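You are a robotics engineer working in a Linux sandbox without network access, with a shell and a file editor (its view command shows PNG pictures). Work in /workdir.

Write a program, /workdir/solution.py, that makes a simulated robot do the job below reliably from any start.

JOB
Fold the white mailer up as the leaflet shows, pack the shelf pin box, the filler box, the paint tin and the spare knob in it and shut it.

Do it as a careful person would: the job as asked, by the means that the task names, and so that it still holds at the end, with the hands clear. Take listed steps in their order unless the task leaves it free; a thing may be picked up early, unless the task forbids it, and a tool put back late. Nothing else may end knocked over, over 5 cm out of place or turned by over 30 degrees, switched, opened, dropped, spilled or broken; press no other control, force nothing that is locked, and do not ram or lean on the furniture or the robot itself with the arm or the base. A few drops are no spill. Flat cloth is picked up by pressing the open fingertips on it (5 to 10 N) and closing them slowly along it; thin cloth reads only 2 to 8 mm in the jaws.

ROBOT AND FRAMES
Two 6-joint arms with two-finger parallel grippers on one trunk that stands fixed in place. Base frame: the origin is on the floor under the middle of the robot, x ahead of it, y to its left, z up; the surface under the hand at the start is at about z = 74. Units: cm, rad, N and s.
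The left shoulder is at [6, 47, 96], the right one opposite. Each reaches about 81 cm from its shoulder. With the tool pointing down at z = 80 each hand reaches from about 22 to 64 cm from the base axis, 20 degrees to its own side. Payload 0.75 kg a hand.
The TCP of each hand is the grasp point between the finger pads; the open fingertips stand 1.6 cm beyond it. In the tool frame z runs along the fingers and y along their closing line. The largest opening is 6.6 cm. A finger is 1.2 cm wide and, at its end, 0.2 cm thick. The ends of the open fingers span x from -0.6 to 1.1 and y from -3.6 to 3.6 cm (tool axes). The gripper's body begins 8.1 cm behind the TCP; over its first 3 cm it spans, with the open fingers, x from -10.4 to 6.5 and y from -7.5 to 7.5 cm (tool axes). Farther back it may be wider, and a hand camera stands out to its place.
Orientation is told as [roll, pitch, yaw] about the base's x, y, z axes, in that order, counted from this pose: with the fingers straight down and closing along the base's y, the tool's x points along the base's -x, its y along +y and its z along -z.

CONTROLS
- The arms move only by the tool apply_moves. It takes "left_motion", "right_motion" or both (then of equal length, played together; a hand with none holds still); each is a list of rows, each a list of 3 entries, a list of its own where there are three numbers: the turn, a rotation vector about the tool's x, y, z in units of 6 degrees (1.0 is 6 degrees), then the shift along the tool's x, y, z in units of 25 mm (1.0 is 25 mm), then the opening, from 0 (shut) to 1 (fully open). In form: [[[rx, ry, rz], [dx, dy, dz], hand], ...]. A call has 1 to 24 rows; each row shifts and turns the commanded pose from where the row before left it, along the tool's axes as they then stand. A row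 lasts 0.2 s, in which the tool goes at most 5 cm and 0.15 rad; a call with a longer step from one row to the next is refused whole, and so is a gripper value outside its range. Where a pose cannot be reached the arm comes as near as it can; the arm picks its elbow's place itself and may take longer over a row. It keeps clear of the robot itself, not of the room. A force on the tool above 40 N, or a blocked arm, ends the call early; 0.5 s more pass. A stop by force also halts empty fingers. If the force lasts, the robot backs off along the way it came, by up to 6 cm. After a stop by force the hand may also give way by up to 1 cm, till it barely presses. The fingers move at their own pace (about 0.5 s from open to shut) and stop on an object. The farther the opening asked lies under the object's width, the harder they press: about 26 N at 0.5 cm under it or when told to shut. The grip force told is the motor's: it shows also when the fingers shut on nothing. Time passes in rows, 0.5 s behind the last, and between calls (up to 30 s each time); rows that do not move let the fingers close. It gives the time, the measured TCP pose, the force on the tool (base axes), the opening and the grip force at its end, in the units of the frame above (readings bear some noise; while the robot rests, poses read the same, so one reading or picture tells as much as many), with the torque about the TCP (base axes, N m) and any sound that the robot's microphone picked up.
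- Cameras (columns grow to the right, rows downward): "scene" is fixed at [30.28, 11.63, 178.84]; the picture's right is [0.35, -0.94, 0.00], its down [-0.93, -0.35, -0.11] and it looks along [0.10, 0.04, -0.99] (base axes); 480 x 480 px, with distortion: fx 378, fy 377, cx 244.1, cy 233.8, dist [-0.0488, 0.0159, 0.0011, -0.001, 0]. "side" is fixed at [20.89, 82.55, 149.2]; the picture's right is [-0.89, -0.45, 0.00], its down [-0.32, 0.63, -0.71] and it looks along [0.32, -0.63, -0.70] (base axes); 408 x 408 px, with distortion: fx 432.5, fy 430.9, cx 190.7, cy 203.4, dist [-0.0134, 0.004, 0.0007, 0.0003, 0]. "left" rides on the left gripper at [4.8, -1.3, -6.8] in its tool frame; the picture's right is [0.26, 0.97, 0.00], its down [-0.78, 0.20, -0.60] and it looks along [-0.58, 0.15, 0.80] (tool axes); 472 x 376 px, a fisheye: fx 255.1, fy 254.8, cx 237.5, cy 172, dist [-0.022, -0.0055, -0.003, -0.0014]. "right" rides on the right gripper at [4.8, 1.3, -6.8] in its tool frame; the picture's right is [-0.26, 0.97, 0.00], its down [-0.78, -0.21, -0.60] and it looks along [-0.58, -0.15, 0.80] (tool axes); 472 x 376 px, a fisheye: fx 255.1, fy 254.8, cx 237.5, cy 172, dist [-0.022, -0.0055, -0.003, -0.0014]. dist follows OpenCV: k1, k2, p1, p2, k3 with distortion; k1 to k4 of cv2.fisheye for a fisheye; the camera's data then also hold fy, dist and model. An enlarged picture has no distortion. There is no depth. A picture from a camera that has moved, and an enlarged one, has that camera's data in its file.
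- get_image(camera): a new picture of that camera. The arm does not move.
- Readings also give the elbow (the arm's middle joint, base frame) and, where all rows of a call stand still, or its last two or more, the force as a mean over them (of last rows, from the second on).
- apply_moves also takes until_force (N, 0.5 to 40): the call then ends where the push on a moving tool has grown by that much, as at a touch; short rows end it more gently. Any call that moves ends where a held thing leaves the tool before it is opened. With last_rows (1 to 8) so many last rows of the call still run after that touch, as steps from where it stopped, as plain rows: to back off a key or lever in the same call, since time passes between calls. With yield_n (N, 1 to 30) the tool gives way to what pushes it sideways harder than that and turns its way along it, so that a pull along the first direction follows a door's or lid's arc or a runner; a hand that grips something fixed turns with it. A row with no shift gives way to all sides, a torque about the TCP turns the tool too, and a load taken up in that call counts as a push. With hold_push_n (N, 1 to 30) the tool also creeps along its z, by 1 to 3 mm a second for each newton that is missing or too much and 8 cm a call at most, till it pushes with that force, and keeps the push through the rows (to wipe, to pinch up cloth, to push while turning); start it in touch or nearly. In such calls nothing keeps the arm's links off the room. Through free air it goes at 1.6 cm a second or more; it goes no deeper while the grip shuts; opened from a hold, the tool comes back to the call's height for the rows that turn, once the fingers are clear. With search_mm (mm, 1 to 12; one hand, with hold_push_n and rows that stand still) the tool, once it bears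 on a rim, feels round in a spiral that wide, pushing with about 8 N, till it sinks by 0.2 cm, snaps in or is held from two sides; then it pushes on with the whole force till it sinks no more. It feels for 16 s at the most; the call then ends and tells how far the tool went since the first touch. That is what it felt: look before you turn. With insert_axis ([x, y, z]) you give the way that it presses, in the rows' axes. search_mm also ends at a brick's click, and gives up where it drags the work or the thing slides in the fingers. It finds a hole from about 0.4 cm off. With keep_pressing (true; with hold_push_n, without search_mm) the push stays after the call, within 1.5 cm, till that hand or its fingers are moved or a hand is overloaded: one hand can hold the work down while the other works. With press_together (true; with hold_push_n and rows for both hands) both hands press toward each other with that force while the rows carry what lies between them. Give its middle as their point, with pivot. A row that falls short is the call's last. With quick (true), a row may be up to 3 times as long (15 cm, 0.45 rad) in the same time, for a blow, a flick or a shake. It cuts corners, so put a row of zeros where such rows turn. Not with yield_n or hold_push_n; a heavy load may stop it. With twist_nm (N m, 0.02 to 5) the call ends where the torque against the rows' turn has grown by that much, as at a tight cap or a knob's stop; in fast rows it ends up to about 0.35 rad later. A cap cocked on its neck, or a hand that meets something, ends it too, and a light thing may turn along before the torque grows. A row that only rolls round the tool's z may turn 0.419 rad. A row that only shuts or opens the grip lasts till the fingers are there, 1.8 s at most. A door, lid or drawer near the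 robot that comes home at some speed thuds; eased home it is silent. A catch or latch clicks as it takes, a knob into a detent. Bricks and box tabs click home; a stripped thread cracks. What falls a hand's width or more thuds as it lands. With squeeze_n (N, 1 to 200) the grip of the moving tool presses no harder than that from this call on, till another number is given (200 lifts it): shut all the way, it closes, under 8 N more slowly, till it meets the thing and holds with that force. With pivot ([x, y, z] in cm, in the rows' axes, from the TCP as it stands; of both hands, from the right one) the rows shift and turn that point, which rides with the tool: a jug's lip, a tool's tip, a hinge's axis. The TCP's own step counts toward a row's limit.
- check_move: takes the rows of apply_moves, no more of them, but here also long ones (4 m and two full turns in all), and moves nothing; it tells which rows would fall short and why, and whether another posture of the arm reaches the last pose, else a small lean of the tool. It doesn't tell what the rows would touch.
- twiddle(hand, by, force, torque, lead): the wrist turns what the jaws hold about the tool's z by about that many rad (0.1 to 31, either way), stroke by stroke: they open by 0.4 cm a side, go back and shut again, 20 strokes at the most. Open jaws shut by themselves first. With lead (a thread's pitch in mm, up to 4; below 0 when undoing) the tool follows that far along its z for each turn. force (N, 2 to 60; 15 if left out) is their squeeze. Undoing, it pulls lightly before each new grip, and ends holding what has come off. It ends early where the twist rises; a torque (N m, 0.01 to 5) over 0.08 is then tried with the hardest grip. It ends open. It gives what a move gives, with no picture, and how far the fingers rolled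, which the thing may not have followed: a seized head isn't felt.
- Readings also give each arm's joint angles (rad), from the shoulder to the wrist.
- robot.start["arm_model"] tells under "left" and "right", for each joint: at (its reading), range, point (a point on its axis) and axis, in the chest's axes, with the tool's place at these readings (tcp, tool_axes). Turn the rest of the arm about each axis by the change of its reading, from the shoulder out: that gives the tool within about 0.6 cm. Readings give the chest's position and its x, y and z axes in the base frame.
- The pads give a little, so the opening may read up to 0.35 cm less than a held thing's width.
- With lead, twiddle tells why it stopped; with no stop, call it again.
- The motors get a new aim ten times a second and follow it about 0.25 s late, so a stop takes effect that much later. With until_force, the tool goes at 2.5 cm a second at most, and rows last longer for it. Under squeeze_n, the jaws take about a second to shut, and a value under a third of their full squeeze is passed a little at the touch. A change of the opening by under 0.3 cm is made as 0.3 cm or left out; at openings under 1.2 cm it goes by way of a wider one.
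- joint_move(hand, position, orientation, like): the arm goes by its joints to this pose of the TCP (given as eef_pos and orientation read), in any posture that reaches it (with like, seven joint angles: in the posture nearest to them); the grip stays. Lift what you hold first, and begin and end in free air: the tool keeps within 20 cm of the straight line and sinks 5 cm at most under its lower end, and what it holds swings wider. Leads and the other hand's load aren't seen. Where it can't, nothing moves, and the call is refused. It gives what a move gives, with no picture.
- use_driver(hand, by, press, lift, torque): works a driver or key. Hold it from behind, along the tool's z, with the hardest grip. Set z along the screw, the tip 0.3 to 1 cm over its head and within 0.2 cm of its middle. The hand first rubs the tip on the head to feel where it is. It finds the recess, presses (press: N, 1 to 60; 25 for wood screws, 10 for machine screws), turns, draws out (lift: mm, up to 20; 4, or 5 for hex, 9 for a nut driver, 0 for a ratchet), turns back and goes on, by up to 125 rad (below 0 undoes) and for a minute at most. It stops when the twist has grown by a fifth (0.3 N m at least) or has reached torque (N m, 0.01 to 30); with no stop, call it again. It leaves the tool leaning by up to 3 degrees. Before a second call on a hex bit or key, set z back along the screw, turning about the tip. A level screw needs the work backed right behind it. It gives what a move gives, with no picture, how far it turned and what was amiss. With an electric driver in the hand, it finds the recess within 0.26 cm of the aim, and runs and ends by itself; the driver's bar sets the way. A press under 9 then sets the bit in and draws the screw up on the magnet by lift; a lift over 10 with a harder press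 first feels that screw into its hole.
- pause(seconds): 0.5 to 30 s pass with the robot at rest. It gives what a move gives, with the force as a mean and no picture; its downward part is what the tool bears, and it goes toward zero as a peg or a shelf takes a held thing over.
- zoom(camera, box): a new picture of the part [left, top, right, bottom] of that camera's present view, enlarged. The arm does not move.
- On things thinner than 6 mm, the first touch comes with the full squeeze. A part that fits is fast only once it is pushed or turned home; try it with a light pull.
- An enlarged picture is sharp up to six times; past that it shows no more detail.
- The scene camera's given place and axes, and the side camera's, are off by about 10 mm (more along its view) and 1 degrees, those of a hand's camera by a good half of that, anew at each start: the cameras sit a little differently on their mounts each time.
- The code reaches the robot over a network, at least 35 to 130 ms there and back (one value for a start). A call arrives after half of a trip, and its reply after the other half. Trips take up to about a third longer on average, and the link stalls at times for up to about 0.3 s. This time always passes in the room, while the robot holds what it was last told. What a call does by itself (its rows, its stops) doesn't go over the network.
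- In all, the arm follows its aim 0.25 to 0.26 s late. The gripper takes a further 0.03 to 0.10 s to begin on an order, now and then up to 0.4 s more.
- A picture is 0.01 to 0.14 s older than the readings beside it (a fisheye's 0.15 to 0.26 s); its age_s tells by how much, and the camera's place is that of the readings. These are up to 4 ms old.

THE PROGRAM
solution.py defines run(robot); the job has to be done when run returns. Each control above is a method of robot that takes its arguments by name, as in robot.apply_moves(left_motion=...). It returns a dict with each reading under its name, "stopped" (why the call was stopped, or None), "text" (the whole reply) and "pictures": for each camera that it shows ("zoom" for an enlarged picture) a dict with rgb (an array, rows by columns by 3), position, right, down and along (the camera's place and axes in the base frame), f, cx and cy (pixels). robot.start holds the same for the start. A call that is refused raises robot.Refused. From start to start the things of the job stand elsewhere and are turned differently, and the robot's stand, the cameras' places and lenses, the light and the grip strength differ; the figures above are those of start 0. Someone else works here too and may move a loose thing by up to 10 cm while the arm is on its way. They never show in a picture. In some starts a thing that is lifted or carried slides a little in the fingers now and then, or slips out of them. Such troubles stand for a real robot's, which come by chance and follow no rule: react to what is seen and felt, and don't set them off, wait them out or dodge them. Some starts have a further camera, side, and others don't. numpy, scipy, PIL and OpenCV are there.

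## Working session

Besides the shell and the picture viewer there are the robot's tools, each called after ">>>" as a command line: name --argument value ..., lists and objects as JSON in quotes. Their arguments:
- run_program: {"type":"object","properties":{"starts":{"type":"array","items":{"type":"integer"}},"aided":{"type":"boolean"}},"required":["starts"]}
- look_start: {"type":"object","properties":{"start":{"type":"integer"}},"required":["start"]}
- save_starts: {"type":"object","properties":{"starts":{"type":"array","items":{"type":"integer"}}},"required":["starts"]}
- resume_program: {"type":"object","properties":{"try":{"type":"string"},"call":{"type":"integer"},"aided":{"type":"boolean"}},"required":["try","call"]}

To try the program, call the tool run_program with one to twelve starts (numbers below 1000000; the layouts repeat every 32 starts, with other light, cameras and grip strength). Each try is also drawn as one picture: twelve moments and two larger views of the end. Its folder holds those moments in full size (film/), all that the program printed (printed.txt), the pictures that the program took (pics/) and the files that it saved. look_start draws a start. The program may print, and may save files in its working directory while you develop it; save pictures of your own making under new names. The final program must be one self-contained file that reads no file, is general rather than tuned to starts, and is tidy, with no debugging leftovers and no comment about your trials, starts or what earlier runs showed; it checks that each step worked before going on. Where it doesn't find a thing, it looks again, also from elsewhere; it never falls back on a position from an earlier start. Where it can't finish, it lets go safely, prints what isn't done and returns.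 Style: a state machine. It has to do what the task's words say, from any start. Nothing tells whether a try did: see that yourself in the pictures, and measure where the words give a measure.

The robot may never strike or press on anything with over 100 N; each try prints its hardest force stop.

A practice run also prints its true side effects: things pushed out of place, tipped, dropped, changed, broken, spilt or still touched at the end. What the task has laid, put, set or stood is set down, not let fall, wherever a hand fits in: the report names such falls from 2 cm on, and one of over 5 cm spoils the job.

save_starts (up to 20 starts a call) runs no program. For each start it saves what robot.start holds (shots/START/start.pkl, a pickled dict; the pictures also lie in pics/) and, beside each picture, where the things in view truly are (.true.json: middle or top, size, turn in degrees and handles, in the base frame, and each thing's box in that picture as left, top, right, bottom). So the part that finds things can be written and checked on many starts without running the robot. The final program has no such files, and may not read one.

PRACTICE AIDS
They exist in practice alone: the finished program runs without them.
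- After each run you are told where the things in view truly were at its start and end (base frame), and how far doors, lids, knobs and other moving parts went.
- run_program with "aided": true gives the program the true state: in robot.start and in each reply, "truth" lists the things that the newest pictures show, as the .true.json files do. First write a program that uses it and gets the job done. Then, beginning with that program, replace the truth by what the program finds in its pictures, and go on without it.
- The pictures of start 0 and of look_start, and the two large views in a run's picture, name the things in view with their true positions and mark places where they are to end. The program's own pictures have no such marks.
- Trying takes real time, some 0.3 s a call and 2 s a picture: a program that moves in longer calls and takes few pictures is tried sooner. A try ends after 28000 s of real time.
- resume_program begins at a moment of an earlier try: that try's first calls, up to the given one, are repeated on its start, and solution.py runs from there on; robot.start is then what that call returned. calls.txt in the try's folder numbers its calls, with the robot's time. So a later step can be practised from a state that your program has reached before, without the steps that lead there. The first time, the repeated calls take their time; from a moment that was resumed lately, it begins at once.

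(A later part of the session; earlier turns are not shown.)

```bash
cd /workdir && wc -l src/*.py dev/*.py
```

```text
   189 src/10_kin.py
   123 src/20_model.py
   217 src/30_vision.py
   200 src/40_arm.py
   149 src/50_plan.py
   202 src/60_hands.py
    76 src/70_fold.py
    12 dev/dbg.py
    16 dev/e1.py
    12 dev/e2.py
    37 dev/fake.py
    49 dev/fcal.py
    82 dev/hook.py
   185 dev/lib0.py
    96 dev/lib1.py
    15 dev/mont.py
    19 dev/probe.py
    13 dev/t1.py
    16 dev/t2.py
    38 dev/t3.py
    22 dev/t4.py
    10 dev/t5.py
    11 dev/t6.py
    14 dev/top.py
   158 dev/vis0.py
  1961 total
```

```bash
cd /workdir && cat src/10_kin.py src/20_model.py
```

```text
"""Folds the white mailer, packs it and shuts it.

Lengths are in cm. A pose is a 4 x 4 matrix; a hand's pose is that of the point between its fingertips.
The mailer's frame lies under the middle of its floor, with x along the box and y toward the lid.
"""
import cv2
import numpy as np
from scipy.spatial.transform import Rotation

DEG = np.pi / 180
EX, EY, EZ = np.eye(3)
TABLE = 74.0


# ---------------------------------------------------------------- geometry

def unit(v):
    v = np.asarray(v, float)
    return v / (np.linalg.norm(v, axis=-1, keepdims=True) + 1e-12)


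def wrap(a):
    return (a + np.pi) % (2 * np.pi) - np.pi


def rot(v):
    v = np.asarray(v, float)
    return Rotation.from_rotvec(v.reshape(-1, 3)).as_matrix().reshape(*v.shape, 3)


def rotvec(R):
    return Rotation.from_matrix(R.reshape(-1, 3, 3)).as_rotvec().reshape(R.shape[:-1])


def spin(axis, angle):
    """Turns about the x, y or z axis (0, 1, 2)."""
    R = np.zeros(np.shape(angle) + (3, 3))
    i, j = (axis + 1) % 3, (axis + 2) % 3
    R[..., axis, axis] = 1
    R[..., i, i] = R[..., j, j] = np.cos(angle)
    R[..., j, i] = np.sin(angle)
    R[..., i, j] = -R[..., j, i]
    return R


def pose(R=np.eye(3), p=(0, 0, 0)):
    T = np.zeros(np.broadcast_shapes(np.shape(R)[:-2], np.shape(p)[:-1]) + (4, 4))
    T[..., :3, :3], T[..., :3, 3], T[..., 3, 3] = R, p, 1
    return T


def shift(x=0., y=0., z=0.):
    return pose(p=(x, y, z))


def inv(T):
    R = np.swapaxes(T[..., :3, :3], -1, -2)
    return pose(R, -(R @ T[..., :3, 3:])[..., 0])


def apply(T, points):
    return np.asarray(points, float) @ np.swapaxes(T[..., :3, :3], -1, -2) + T[..., None, :3, 3]


def about(point, turn):
    R = rot(turn)
    return pose(R, point - R @ point)


def aimed(tip, fingers, closing):
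    """A hand's pose from its tip, the way its fingers point and their closing line."""
    z = unit(fingers)
    y = unit(closing - z * (z @ closing))
    return pose(np.c_[np.cross(y, z), y, z], tip)


def on_table(spot):
    """The frame of a thing at spot = (x, y, yaw)."""
    spot = np.asarray(spot, float)
    return pose(spin(2, spot[..., 2]), spot * [1, 1, 0] + TABLE * EZ)


def gap_between(A, B):
    """The shift and the turn, in the outer axes, that take pose A to pose B."""
    return np.r_[B[:3, 3] - A[:3, 3], rotvec(B[:3, :3] @ A[:3, :3].T)]


def nudged(T, d):
    return pose(rot(d[3:]) @ T[..., :3, :3], T[..., :3, 3] + d[:3])


def between(A, B, step=1.5, turn=8 * DEG):
    """Poses on the straight way from A (left out) to B."""
    d = gap_between(A, B)
    n = int(max(np.linalg.norm(d[:3]) / step, np.linalg.norm(d[3:]) / turn)) + 1
    return [nudged(A, d * (k + 1) / n) for k in range(n)]


FLIP = pose(spin(2, np.pi))


# ---------------------------------------------------------------- the arms' kinematics

SHOULDER = {'left': np.array([6., 47., 96.]), 'right': np.array([6., -47., 96.])}
UPPER, CRANK, FORE = np.hypot(5.955, 30), np.arctan2(5.955, 30), 30.
TIP = np.array([.3, 0, 1.6])
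HAND = TIP + 19.98 * EZ
DOWN = np.diag([-1., 1., -1.])
JOINT_LOW = np.array([-2.9, -1.7, .55, -2.85, .3, -2.9])
JOINT_HIGH = np.array([2.9, 1.17, 2.95, 2.85, 2.1, 2.9])
OPEN = 6.59


def elbow_and_wrist(side, q):
    heading = np.stack([np.cos(q[..., 0]), np.sin(q[..., 0]), 0 * q[..., 0]], -1)
    a, b = q[..., 1:2] + CRANK, q[..., 1:2] + q[..., 2:3]
    elbow = SHOULDER[side] + UPPER * (np.sin(a) * heading + np.cos(a) * EZ)
    return elbow, elbow + FORE * (np.sin(b) * heading + np.cos(b) * EZ)


def forward(side, q):
    R = (spin(2, q[..., 0]) @ spin(1, q[..., 1] + q[..., 2]) @ spin(2, q[..., 3])
         @ spin(1, q[..., 4]) @ spin(2, q[..., 5]))
    return pose(R, elbow_and_wrist(side, q)[1] + R @ HAND)


def inverse(side, T):
    """The joint angles for a pose; the arm is stretched toward one that it cannot reach."""
    d = T[..., :3, 3] - T[..., :3, :3] @ HAND - SHOULDER[side]
    waist = np.arctan2(d[..., 1], d[..., 0])
    bend = np.arccos(np.clip(((d ** 2).sum(-1) - UPPER ** 2 - FORE ** 2) / (2 * UPPER * FORE), -1, 1))
    lean = (np.arctan2(np.hypot(d[..., 0], d[..., 1]), d[..., 2])
            - np.arctan2(FORE * np.sin(bend), UPPER + FORE * np.cos(bend)))
    M = np.swapaxes(spin(2, waist) @ spin(1, lean + bend), -1, -2) @ T[..., :3, :3]
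    return np.stack([waist, lean - CRANK, bend + CRANK, np.arctan2(M[..., 1, 2], M[..., 0, 2]),
                     np.arccos(np.clip(M[..., 2, 2], -1, 1)), np.arctan2(M[..., 2, 1], -M[..., 2, 0])], -1)


def joint_room(q):
    """How far the joints are from the ends of their useful ranges."""
    return np.minimum(q - JOINT_LOW, JOINT_HIGH - q).min(-1)


def tip_jacobian(side, q):
    return (forward(side, q + 1e-5 * np.eye(6))[:, :3, 3] - forward(side, q)[:3, 3]).T / 1e-5


# ---------------------------------------------------------------- the hand's shape

def hand_boxes(side):
    """Rail, depth camera, its bracket, hand camera and wrist, as low and high corners."""
    y = (-2.6, 0) if side == 'left' else (0, 2.6)
    return np.array([[(-2.8, -7.5, -12.1), (1.7, 7.5, -9.7)], [(-10.7, -2.2, -14.6), (-5.8, 2.2, -10.9)],
                     [(-6, -2, -16), (0, 2, -12)], [(3.2, y[0], -11.1), (6.2, y[1], -8.4)],
                     [(-3.5, -3.5, -23), (3, 3.5, -12)]])


def body_distance(side, points):
    """From points in the hand's frame to the hand without its fingers."""
    nearest = np.inf
    for low, high in hand_boxes(side):
        out = np.maximum(low - points, points - high)
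        nearest = np.minimum(nearest, np.linalg.norm(np.maximum(out, 0), axis=-1) + np.minimum(out.max(-1), 0))
    return nearest


def finger_distance(points, gap):
    x, y, back = points[..., 0], abs(points[..., 1]) - gap / 2, -points[..., 2]
    depth = np.clip(back, 0, 6.5)
    out = np.stack([np.maximum(x - .5 - .2 * depth, -x - .5 - .35 * depth),
                    np.maximum(.096 * depth - y, y - .2 - .42 * depth), np.maximum(-back, back - 10)], -1)
    return np.linalg.norm(np.maximum(out, 0), axis=-1) + np.minimum(out.max(-1), 0)


def body_corners(side):
    return np.array([[box[i, 0], box[j, 1], box[k, 2]] for box in hand_boxes(side)
                     for i in (0, 1) for j in (0, 1) for k in (0, 1)])


def finger_corners(gap):
    return np.array([[x, s * (gap / 2 + y), z] for s in (1, -1)
                     for x, y, z in ((-.5, 0, 0), (.5, 0, 0), (-2.2, 2.9, -6.5), (1.5, 2.9, -6.5))])


def segment_distance(a, b, points):
    d = (b - a)[..., None, :]
    r = points - a[..., None, :]
    t = np.clip((r * d).sum(-1) / (d * d).sum(-1), 0, 1)
    return np.linalg.norm(r - t[..., None] * d, axis=-1)


# ---------------------------------------------------------------- the mailer

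HALF = .15


class Panel:
    """A piece of the blank, as it lies when flat: its crease, its cut edges and its outline."""

    def __init__(self, parent, crease, out, cuts, outline=None):
        self.parent = parent
        self.crease = np.array([*crease, HALF])
        self.out = np.array([*out, 0.])
        self.axis = np.cross(self.out, EZ)
        self.cuts = [np.array(c, float) for c in cuts]
        corners = np.vstack(self.cuts) if outline is None else np.array(outline)
        self.outline = cv2.convexHull(corners.astype(np.float32))[:, 0].astype(float)


def make_panels():
    def mirror(line, sx, sy):
        return [(sx * x, sy * y) for x, y in (line if sx * sy > 0 else line[::-1])]

    def oblong(x0, x1, y0, y1):
        return [(x0, y0), (x1, y0), (x1, y1), (x0, y1)]

    slot = [(7.97, 1.72), (7.97, 3.98), (8.43, 3.98), (8.43, 1.72), (7.97, 1.72)]
    notch = [(-1.08 * np.cos(t), -11.2 + 1.08 * np.sin(t)) for t in np.linspace(0, np.pi, 7)]
    tuck = [(7.31, 21.85), (7.27, 25.03), (6.96, 25.97), (6.12, 26.76), (5.04, 27.05)]
    ear = [(8.6, 5.77), (13.16, 5.77), (13.53, 6.14), (13.54, 9.44), (11.05, 10.86), (8.6, 11.04)]
    wing = [(7.82, 11.57), (8.7, 11.77), (9.75, 12.38), (10.75, 13.31), (11.77, 14.61), (12.66, 16),
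            (12.68, 19.42), (7.82, 21.13)]
    inner = [(20.99, 1.98), (21.28, 2.07), (21.28, 3.6), (20.99, 3.69), (20.99, 4.83), (15.31, 5.12)]
    panels = {
        'floor': Panel(None, (0, 0), (1, 0), [mirror(slot, a, b) for a in (1, -1) for b in (1, -1)],
                       oblong(-8.83, 8.83, -5.4, 5.4)),
        'front': Panel('floor', (0, -5.4), (0, -1), [[(-8.5, -11.2), *notch, (8.5, -11.2)]],
                       oblong(-8.5, 8.5, -11.2, -5.4)),
        'back': Panel('floor', (0, 5.4), (0, 1), [], oblong(-8.5, 8.5, 5.4, 11.2)),
        'lid': Panel('back', (0, 11.2), (0, 1), [], oblong(-7.75, 7.75, 11.2, 21.7)),
        'tuck': Panel('lid', (0, 21.7), (0, 1), [tuck + mirror(tuck, -1, 1)])}
    for s, n in ((1, 'R'), (-1, 'L')):
        panels['front ear ' + n] = Panel('front', (s * 8.49, -8), (s, 0), [mirror(ear, s, -1)])
        panels['back ear ' + n] = Panel('back', (s * 8.49, 8), (s, 0), [mirror(ear, s, 1)])
        panels['wing ' + n] = Panel('lid', (s * 7.75, 16), (s, 0), [mirror(wing, s, 1)])
        panels['outer ' + n] = Panel('floor', (s * 8.83, 0), (s, 0),
                                     [mirror([(14.64, 5.55), (8.83, 5.55)], s, b) for b in (1, -1)])
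        panels['top ' + n] = Panel('outer ' + n, (s * 14.64, 0), (s, 0), [], oblong(s * 14.64, s * 15.31, -5.15, 5.15))
        panels['inner ' + n] = Panel('top ' + n, (s * 15.31, 0), (s, 0), [mirror(mirror(inner, 1, -1) + inner, s, 1)])
    return panels


PANELS = make_panels()
NAMES = list(PANELS)
INDEX = {name: i for i, name in enumerate(NAMES)}
SIGN = {'R': 1, 'L': -1}


def carried_by(name):
    """Which panels turn along when this one's crease is folded."""
    def hangs(n):
        return n == name or n is not None and hangs(PANELS[n].parent)
    return np.array([hangs(n) for n in NAMES])


CARRIED = np.array([carried_by(name) for name in NAMES])


def placed(angles):
    """Each panel's move from the flat blank into the mailer's frame; angles in degrees by name."""
    moves = [np.eye(4)]
    for name in NAMES[1:]:
        p = PANELS[name]
        moves.append(moves[INDEX[p.parent]] @ about(p.crease, p.axis * angles.get(name, 0.) * DEG))
    return np.array(moves)


def moved(moves, points, owner):
    return np.einsum('nij,nj->ni', moves[owner, :3, :3], points) + moves[owner, :3, 3]


def within(outline, xy, margin=0.):
    edge = unit(np.roll(outline, -1, 0) - outline)
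    return (edge[:, 0] * (xy[:, None, 1] - outline[:, 1]) - edge[:, 1] * (xy[:, None, 0] - outline[:, 0]) >= margin).all(1)


def along_lines(lines, step):
    """Points on lines of the flat blank, with the outward normals there."""
    points, normals = [], []
    for line in lines:
        for a, b in zip(line[:-1], line[1:]):
            length = np.linalg.norm(b - a)
            if length > .4:
                n = max(1, int(length / step))
                points += [[*(a + (k + .5) / n * (b - a)), HALF] for k in range(n)]
                normals += [[(b - a)[1] / length, (a - b)[0] / length, 0]] * n
    return np.reshape(points, (-1, 3)), np.reshape(normals, (-1, 3))


def card_points(step):
    """Points all over the card, and the panel of each."""
    grid = np.stack(np.meshgrid(np.arange(-21, 21.1, step), np.arange(-11, 27, step)), -1).reshape(-1, 2)
    parts = [np.vstack([np.insert(grid[within(p.outline, grid, .3)], 2, HALF, 1), np.insert(p.outline, 2, HALF, 1),
                        along_lines([np.vstack([p.outline, p.outline[:1]])], step * .7)[0]]) for p in PANELS.values()]
    return np.vstack(parts), np.repeat(np.arange(len(parts)), [len(p) for p in parts])


CARD, CARD_OWNER = card_points(1.5)


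def card(angles):
    return moved(placed(angles), CARD, CARD_OWNER)


def on_panel(name, tip, toward_wrist):
    """The hand's pose, on the flat blank, for a pinch of that panel by its faces."""
    return aimed([*tip, HALF], -np.array([*toward_wrist, 0.]), EZ)


def sprung_back(angle):
    """Where a crease comes to rest after it was held at this angle."""
    return max(0., min(angle - 16, .59 * angle))
```

```bash
cd /workdir && cat src/30_vision.py src/40_arm.py
```

```text
# ---------------------------------------------------------------- pictures

def lens(picture, points):
    """The pixels of points given in the camera's axes."""
    x, y, z = np.moveaxis(points, -1, 0)
    model, k = picture.get('model'), picture.get('dist')
    if model == 'fisheye':
        r = np.hypot(x, y) + 1e-9
        t = np.minimum(np.arctan2(r, z), 1.45)
        scale = t * np.polyval([k[3], k[2], k[1], k[0], 1], t * t) / r
        u, v = x * scale, y * scale
    else:
        u, v = x / np.maximum(z, 1e-3), y / np.maximum(z, 1e-3)
        if k is not None:
            r2 = np.minimum(u * u + v * v, 2)
            scale = np.polyval([k[4], k[1], k[0], 1], r2)
            u, v = (u * scale + 2 * k[2] * u * v + k[3] * (r2 + 2 * u * u),
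                    v * scale + k[2] * (r2 + 2 * v * v) + 2 * k[3] * u * v)
    return np.stack([picture['cx'] + picture['f'] * u, picture['cy'] + picture.get('fy', picture['f']) * v], -1)


def camera_pose(data):
    u, _, vt = np.linalg.svd(np.c_[data['right'], data['down'], data['along']])
    return pose(u @ vt, data['position'])


def project(picture, camera, points):
    return lens(picture, (points - camera[:3, 3]) @ camera[:3, :3])


def sample(image, pixels):
    flat = pixels.reshape(-1, 2).astype(np.float32)
    padded = np.vstack([flat, np.zeros((512 - len(flat) % 512, 2), np.float32)]).reshape(-1, 512, 2)
    values = cv2.remap(image, padded, None, cv2.INTER_LINEAR, borderMode=cv2.BORDER_REPLICATE)
    return values.reshape(-1, *image.shape[2:])[:len(flat)].reshape(*pixels.shape[:-1], *image.shape[2:])


def disc(size):
    return cv2.getStructuringElement(cv2.MORPH_ELLIPSE, (size, size))


def clear_of_robot(rgb):
    """1 where the picture shows neither the black robot nor its own border."""
    bright = rgb.max(2)
    dark = (bright < .3 * np.percentile(bright, 90)).astype(np.uint8)
    clear = 1 - cv2.dilate(cv2.morphologyEx(dark, cv2.MORPH_OPEN, disc(11)), disc(9))
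    clear[:3] = clear[-3:] = clear[:, :3] = clear[:, -3:] = 0
    return clear.astype(np.float32)


def across(pixels, along, outward):
    """Unit normals of lines in the picture, pointing to the outward side."""
    n = unit((along - pixels)[:, ::-1] * [1, -1])
    return n * np.where(((outward - pixels) * n).sum(1) < 0, -1, 1)[:, None]


def brightness_falls(image, clear, pixels, normals, reach):
    """The best fall in brightness along each normal: its offset in pixels and its strength."""
    s = np.arange(-reach - 1.5, reach + 1.6, .5)
    line = pixels[:, None] + s[:, None] * normals[:, None]
    values = sample(image, line)
    fall, s = values[:, :-4] - values[:, 4:], s[2:-2]
    strength = fall / (values[:, :-4] + 12) * (sample(clear, line[:, 2:-2]) > .99)
    peak = (fall[:, 1:-1] >= fall[:, :-2]) & (fall[:, 1:-1] > fall[:, 2:])
    score = np.where(peak, np.minimum(strength[:, 1:-1], .35) * np.exp(-.5 * (s[1:-1] / reach) ** 2), 0)
    i, row = score.argmax(1) + 1, np.arange(len(pixels))
    a, b, c = fall[row, i - 1], fall[row, i], fall[row, i + 1]
    return s[i] + .25 * np.clip((a - c) / (a - 2 * b + c - 1e-6), -1, 1), np.where(score.max(1) > 0, strength[row, i], 0)


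def robust_step(J, misfit, weight, scale, z):
    """A step of robust least squares for values z with a unit prior; gives the new z and its covariance."""
    step = np.zeros(len(z))
    for _ in range(3):
        w = weight / (1 + ((misfit - J @ step) / scale) ** 2) ** 2 / scale ** 2
        H = (J.T * w) @ J + np.eye(len(z))
        step = np.linalg.solve(H, (J.T * w) @ misfit - z)
    return z + step, np.linalg.inv(H)


def find_mount(picture, side, gap):
    """A hand camera's pose in its hand's frame, from the outline of the open fingers."""
    s = 1 if side == 'left' else -1
    nominal = camera_pose(dict(position=np.array([4.8, -1.3 * s, -6.8]) - TIP, right=[.26 * s, .97, 0],
                               down=[-.78, .205 * s, -.6], along=[-.58, .15 * s, .8]))
    lines = [((-.34, 0, 0), (.34, 0, 0), (0, -1, 0)), ((-.557, .019, -.2), (-2.593, .576, -6), (-1, -1, 0)),
             ((.571, .382, -.4), (1.243, 1.714, -3.6), (1, 0, .3))]
    points, along, outward = (np.vstack(part) for part in zip(*[
        (np.linspace(a, b, 12) * [1, y, 1] + [0, y * gap / 2, 0], np.tile(np.subtract(b, a) * [1, y, 1], (12, 1)),
         np.tile(np.multiply(n, [1, y, 1]), (12, 1))) for y in (1, -1) for a, b, n in lines]))
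    image = picture['rgb'].max(2).astype(np.float32)
    spread = np.r_[[.6] * 3, [.6 * DEG] * 3]

    def see(z, where=points):
        return project(picture, nudged(nominal, z * spread), where)

    z = np.zeros(6)
    normals = -across(see(z), see(z, points + .01 * along), see(z, points + .01 * outward))
    grid = np.stack(np.meshgrid(*[np.arange(-1.8, 1.81, .2)] * 3), -1).reshape(-1, 3)
    pixels = project(picture, nominal, points - grid[:, None])
    level = np.log(cv2.GaussianBlur(image, (0, 0), 1.5) + 15)
    contrast = np.minimum(sample(level, pixels - 4 * normals) - sample(level, pixels + 4 * normals), .8)
    z[:3] = grid[contrast.sum(1).argmax()] / spread[:3]
    for reach in (8, 8, 5, 5, 3, 3):
        pixels = see(z)
        offset, strength = brightness_falls(image, np.ones_like(image), pixels, normals, reach)
        J = np.stack([((see(z + e) - pixels) * normals).sum(1) / .01 for e in .01 * np.eye(6)], 1)
        z, _ = robust_step(J, offset, strength > .2, max(.6, reach / 2 - 1), z)
    return nudged(nominal, z * spread)


# ---------------------------------------------------------------- the mailer in a picture

def edge_points():
    parts = [along_lines(p.cuts, .35) for p in PANELS.values()]
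    return (np.vstack([p[0] for p in parts]), np.vstack([p[1] for p in parts]),
            np.repeat(np.arange(len(parts)), [len(p[0]) for p in parts]))


EDGE, EDGE_NORMAL, EDGE_OWNER = edge_points()


def ray_hits(moves, eye, points):
    """Where along the rays from the eye (0) through the points (1) each panel is met; inf where it is not."""
    hits = np.full((len(NAMES), len(points)), np.inf)
    for i, panel in enumerate(PANELS.values()):
        R, p = moves[i, :3, :3], moves[i, :3, 3]
        start, ray = (eye - p) @ R, (points - eye) @ R
        for z in (0, 2 * HALF):
            t = (z - start[2]) / (ray[:, 2] + 1e-12)
            met = within(panel.outline, start[:2] + t[:, None] * ray[:, :2]) & (t > 0)
            hits[i] = np.where(met, np.minimum(hits[i], t), hits[i])
    return hits


class EdgeFit:
    """Fits the mailer's cut edges to a picture.

    Its values z, each with a unit prior, are the mailer's slide and turn on the table,
    the camera's shift and its turn about a pivot, and the creases' angles.
    """

    def __init__(self, picture, camera, pivot, angles, spread):
        self.picture, self.camera, self.pivot, self.angles, self.spread = picture, camera, pivot, angles, spread
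        self.image = cv2.GaussianBlur(picture['rgb'][..., 2].astype(np.float32), (0, 0), .6)
        self.level = np.log(cv2.GaussianBlur(self.image, (0, 0), 2.5) + 15)
        self.clear = clear_of_robot(picture['rgb'])

    def state(self, z):
        """The move that corrects the camera's pose in the mailer's frame, and the angles."""
        x = z * self.spread
        move = pose(spin(2, x[2]), [x[0], x[1], 0]) @ pose(p=x[3:6]) @ about(self.pivot, x[6:9])
        return move, {name: self.angles[name] + d / DEG for name, d in zip(NAMES[1:], x[9:])}

    def view(self, z):
        """The edge points in sight: their pixels, normals, weights, and how the pixels move with z."""
        move, angles = self.state(z)
        camera, moves = move @ self.camera, placed(angles)
        eye, up = camera[:3, 3], moves[EDGE_OWNER, :3, 2]
        points = moved(moves, EDGE, EDGE_OWNER)
        facing = (unit(eye - points) * up).sum(1)
        points += up * HALF * np.sign(facing)[:, None]
        hits = ray_hits(moves, eye, points)
        hits[EDGE_OWNER, np.arange(len(points))] = np.inf
        pixels = project(self.picture, camera, points)
        seen = (hits.min(0) > .995) & (abs(facing) > .12) & (sample(self.clear, pixels) > .99)
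        seen &= unit(points - eye) @ camera[:3, 2] > .15
        points, pixels, owner = points[seen], pixels[seen], EDGE_OWNER[seen]
        slope = np.stack([project(self.picture, camera, points + .01 * e) - pixels for e in np.eye(3)], -1) / .01
        outward = np.einsum('nij,nj->ni', moves[owner, :3, :3], EDGE_NORMAL[seen])
        along = np.einsum('nij,nj->ni', slope, np.cross(up[seen], outward))
        normals = across(pixels, pixels + along, pixels + np.einsum('nij,nj->ni', slope, outward))
        pivot = apply(move, [self.pivot])[0]
        flow = [0 * points - EX, 0 * points - EY, np.cross(points, EZ)]
        flow += [0 * points - move[:3, i] for i in range(3)] + [np.cross(points - pivot, move[:3, i]) for i in range(3)]
        for i, panel in enumerate(PANELS.values()):
            if i:
                arm = points - apply(moves[i], [panel.crease])
                flow.append(np.cross(moves[i, :3, :3] @ panel.axis, arm) * CARRIED[i, owner, None])
        J = np.einsum('nij,knj->nik', slope, np.array(flow)) * self.spread
        return pixels, normals, np.clip(np.linalg.norm(along, axis=1) * .35 / 4, 0, 1), J

    def guesses(self, z0):
        """The best of many random values around z0, judged by the contrast across the edges."""
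        pixels, normals, weight, J = self.view(z0)
        if len(pixels) < 20:
            return []
        every = slice(None, None, len(pixels) // 250 + 1)
        pixels, normals, weight, J = pixels[every], normals[every], weight[every] * every.step, J[every]
        rng = np.random.default_rng(0)
        Z = rng.normal(size=(3000, len(z0))) * 1.2 - z0
        for k in range(4):
            at = pixels + np.moveaxis(J @ Z.T, -1, 0)
            contrast = np.clip(sample(self.level, at - 4 * normals) - sample(self.level, at + 4 * normals), 0, .6)
            score = contrast * sample(self.clear, at) @ weight - .15 * ((Z + z0) ** 2).sum(1)
            best = Z[np.argsort(-score)[:25]]
            Z = np.vstack([best, np.repeat(best, 40, 0) + rng.normal(size=(1000, len(z0))) * .4 / (k + 1)])
        return [z0 + best[i] for i in (0, 10, 24)]

    def refine(self, z):
        for reach in (12, 8, 5, 5, 3, 3, 2, 2):
            pixels, normals, weight, J = self.view(z)
            if len(pixels) < 20:
                return None
            offset, strength = brightness_falls(self.image, self.clear, pixels, normals, reach)
            found = weight * np.clip((strength - .06) / .12, 0, 1)
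            z, covariance = robust_step(np.einsum('ni,nik->nk', normals, J), offset, found / 4, max(.7, reach / 2.5), z)
        good = found * np.exp(-offset ** 2)
        return dict(z=z, covariance=covariance * np.outer(self.spread, self.spread), pixels=pixels, good=good,
                    share=good.sum() / weight.sum(), score=good.sum() - .3 * weight.sum() - .5 * z @ z)

    def solve(self):
        start = np.zeros(len(self.spread))
        fits = [fit for fit in map(self.refine, [start] + self.guesses(start)) if fit]
        return max(fits, key=lambda fit: fit['score'], default=None)


# ---------------------------------------------------------------- driving an arm

STIFFNESS = np.array([43, 265, 227, 10.4, 37, 10.4])
BACKLASH = -np.array([.15, .07, .15, .3, .17, .38]) * DEG


class Trouble(Exception):
    """A step went wrong in a way that calls for letting go and looking again."""


def servo_lag(q, heading):
    """How far the joints rest from their command, by weight and by friction against their last heading."""
    hand = (spin(1, q[1] + q[2]) @ spin(2, q[3]) @ spin(1, q[4]))[0, 2]
    elbow = np.sin(q[1] + q[2]) + .35 * hand
    shoulder = elbow + 1.3 * np.sin(q[1] + CRANK)
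    weight = np.array([0, 11.5 * shoulder, 16 * elbow - 4.5, 0, 4 * hand, 0])
    return 1e-3 * (weight - heading * np.array([5.2, 2 + 5.7 * shoulder, 6.5, 2, 1, 4]))


class Arm:
    """Moves one arm by joint aims, leading the command by what the soft joints lag."""

    def __init__(self, robot, side):
        self.robot, self.side = robot, side
        self.offset = np.zeros(6)    # the joints' true angles less their readings
        self.trim = np.zeros(6)      # what the last picture showed beyond that
        self.bias = np.zeros(6)      # the lag that the model misses
        self.heading = np.zeros(6)
        self.push = 0.               # downward force, in N
        self.leaning = False         # keeps the big joints' friction lead as it is
        self.seen = False
        self.read(robot.start)
        self.grip = min(self.gap, OPEN)
        self.mount = None

    def read(self, reply):
        R = Rotation.from_euler('xyz', reply[self.side + '_orientation']).as_matrix() @ DOWN
        self.reading = pose(R, reply[self.side + '_eef_pos'] + R @ TIP)
        self.q = inverse(self.side, self.reading)
        self.gap = reply[self.side + '_opening']
        self.force = np.array(reply[self.side + '_wrist_force'])

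    def resync(self, rise=1.):
        """Gives the arm a known command, a little above where it is."""
        T = shift(z=rise) @ self.reading
        angles = Rotation.from_matrix(T[:3, :3] @ DOWN).as_euler('xyz')
        self.read(self.robot.joint_move(hand=self.side, position=apply(T, [-TIP])[0].tolist(), orientation=angles.tolist()))
        self.command, self.aim, self.heading = T, self.q.copy(), np.zeros(6)

    def links(self):
        return self.q + BACKLASH * self.heading

    def pose(self):
        """Where the hand truly is, as well as is known."""
        return nudged(forward(self.side, self.links() + self.offset), self.trim)

    def aimed_pose(self):
        return nudged(forward(self.side, self.aim + self.offset), self.trim)

    def aim_for(self, T):
        return inverse(self.side, nudged(T, -self.trim)) - self.offset

    def learn_lag(self):
        self.bias += wrap(self.links() - self.aim)

    def commanded(self, q, last):
        step = q - last
        step[:3] *= not self.leaning
        self.heading = np.clip(self.heading + step / .001, -1, 1)
        lead = -BACKLASH * self.heading - servo_lag(q, self.heading) - self.bias
        return forward(self.side, q + lead - tip_jacobian(self.side, q)[2] * self.push / 100 / STIFFNESS)

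    def follow(self, aims, gaps=None, push=None, speed=2., turn=.1, **options):
        """Goes through joint aims, at most speed (cm) and turn (rad) a row, with these jaw gaps and pushes."""
        gaps = np.broadcast_to(self.grip if gaps is None else gaps, len(aims))
        pushes = np.broadcast_to(self.push if push is None else push, len(aims))
        rows = []
        for q, gap, self.push in zip(aims, gaps, pushes):
            if joint_room(q) < -.17:
                raise Trouble('a pose is out of reach')
            q0, gap0 = self.aim, self.grip
            way = forward(self.side, np.linspace(q0, q, 9))
            steps = np.array([gap_between(a, b) for a, b in zip(way, way[1:])])
            n = int(8 * max(np.linalg.norm(steps[:, :3], axis=1).max() / speed,
                            np.linalg.norm(steps[:, 3:], axis=1).max() / turn)) + 1
            for f in (np.arange(n) + 1) / n:
                target = self.commanded(q0 + f * (q - q0), self.aim)
                self.aim, self.grip = q0 + f * (q - q0), gap0 + f * (gap - gap0)
                for T in between(self.command, target, 4.6, .145):
                    step = shift(*TIP) @ inv(self.command) @ T @ shift(*-TIP)
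                    rows.append([(rotvec(step[:3, :3]) / (6 * DEG)).tolist(), (step[:3, 3] / 2.5).tolist(),
                                 float(np.clip(self.grip / OPEN, 0, 1))])
                    self.command = T
        for i in range(0, len(rows), 24):
            reply = self.robot.apply_moves(**{self.side + '_motion': rows[i:i + 24]}, **options)
            self.read(reply)
            if reply['stopped']:
                self.push, self.leaning = 0., False
                self.command, self.aim = self.reading, self.links()
                raise Trouble(reply['stopped'])

    def trace(self, poses, gaps=None, **options):
        """Goes through poses in the base frame."""
        self.follow(self.aim_for(np.array(poses)), gaps, **options)

    def line(self, T, gap=None, **options):
        way = between(self.aimed_pose(), T, options.get('speed', 2.) * .95, options.get('turn', .1) * .95)
        self.trace(way, np.linspace(self.grip, self.grip if gap is None else gap, len(way) + 1)[1:], **options)

    def jaws(self, gap, squeeze=200, rows=3):
        self.follow([self.aim] * rows, gap, squeeze_n=squeeze)

    def wait(self, seconds):
        self.read(self.robot.pause(seconds=seconds))

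    def picture(self):
        return self.robot.get_image(camera=self.side)['pictures'][self.side]

    def outline(self):
        """Points on the arm and the hand, for the other arm to keep clear of."""
        elbow, wrist = elbow_and_wrist(self.side, self.q)
        corners = np.vstack([body_corners(self.side), finger_corners(self.gap)])
        spine = np.vstack([np.linspace(SHOULDER[self.side], elbow, 8), np.linspace(elbow, wrist, 10)])
        return np.vstack([apply(self.pose(), corners), *(spine + 4 * e for e in np.vstack([np.eye(3), -np.eye(3)]))])


# ---------------------------------------------------------------- keeping track of the mailer

class Tracker:
    """Estimates the mailer's place and folds, and the arms' joint offsets, from the hand cameras."""

    def __init__(self, arms):
        self.arms = arms
        self.x = np.zeros(16)    # the mailer's x, y, yaw and height, then each arm's offsets
        self.P = np.diag(np.r_[1, 1, 1, .2, np.tile(np.array([.6, .6, .8, 1.5, 1.5, 1.5]) * DEG, 2)] ** 2)
        self.angles = dict.fromkeys(NAMES[1:], 0.)
        self.doubt = dict.fromkeys(NAMES[1:], .3)
        self.slide = np.zeros(3)

    @property
    def spot(self):
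        return self.x[:3]

    @property
    def frame(self):
        return shift(z=self.x[3]) @ on_table(self.x[:3])

    def disturb(self, cm, degrees, spot=None):
        """The mailer may have slid and turned by about this much."""
        if spot is not None:
            self.x[:3] = spot
        self.slide = np.hypot(self.slide, [cm, cm, degrees * DEG])

    def expect(self, angles, doubt):
        for name, angle in angles.items():
            self.angles[name], self.doubt[name] = angle, doubt

    def hand(self, arm):
        return inv(self.frame) @ arm.pose()

    def fit(self, arm, picture):
        hand = self.hand(arm)
        loose = np.r_[[.5] * 3, [1.3 * DEG] * 3] * (1 if arm.seen else 2)
        spread = np.r_[self.slide + 1e-3, loose, np.array(list(self.doubt.values())) * DEG]
        fitter = EdgeFit(picture, hand @ arm.mount, hand[:3, 3], self.angles, spread)
        return fitter, fitter.solve()

    def look(self, arm):
        """Takes a picture with this hand and, if the mailer is recognised in it, updates everything."""
        fitter, fit = self.fit(arm, arm.picture())
        if fit is None or fit['share'] < .55 or fit['good'].sum() < 25:
            return False
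        move, self.angles = fitter.state(fit['z'])
        sd = np.sqrt(np.diag(fit['covariance'])[9:]) / DEG
        self.doubt = {name: max(1.5 * s, .3 + .01 * self.angles[name]) if s < .5 * self.doubt[name] else self.doubt[name]
                      for name, s in zip(NAMES[1:], sd)}
        hand = self.hand(arm)
        A = np.c_[np.array([[1, 0, 0, 0, 0, 0], [0, 1, 0, 0, 0, 0], [-hand[1, 3], hand[0, 3], 0, 0, 0, 1]]).T, np.eye(6)]
        self.update(arm, move @ hand, A @ fit['covariance'][:9, :9] @ A.T)
        return True

    def update(self, arm, hand, noise):
        own = slice(4, 10) if arm.side == 'left' else slice(10, 16)

        def predicted(x):
            return inv(shift(z=x[3]) @ on_table(x[:3])) @ forward(arm.side, arm.links() + x[own])

        self.P[:3, :3] += np.diag(self.slide ** 2)
        now = predicted(self.x)
        H = np.stack([gap_between(now, predicted(self.x + e)) / 1e-5 for e in 1e-5 * np.eye(16)], 1)
        S = H @ self.P @ H.T + noise + np.diag(np.r_[[.2] * 3, [.5 * DEG] * 3] ** 2)
        gain = self.P @ H.T @ np.linalg.inv(S)
        self.x += gain @ gap_between(now, hand)
        self.P -= gain @ H @ self.P
        self.slide = np.zeros(3)
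        self.arms['left'].offset, self.arms['right'].offset = self.x[4:10].copy(), self.x[10:].copy()
        arm.trim = gap_between(forward(arm.side, arm.links() + arm.offset), self.frame @ hand)
        arm.seen = True
```

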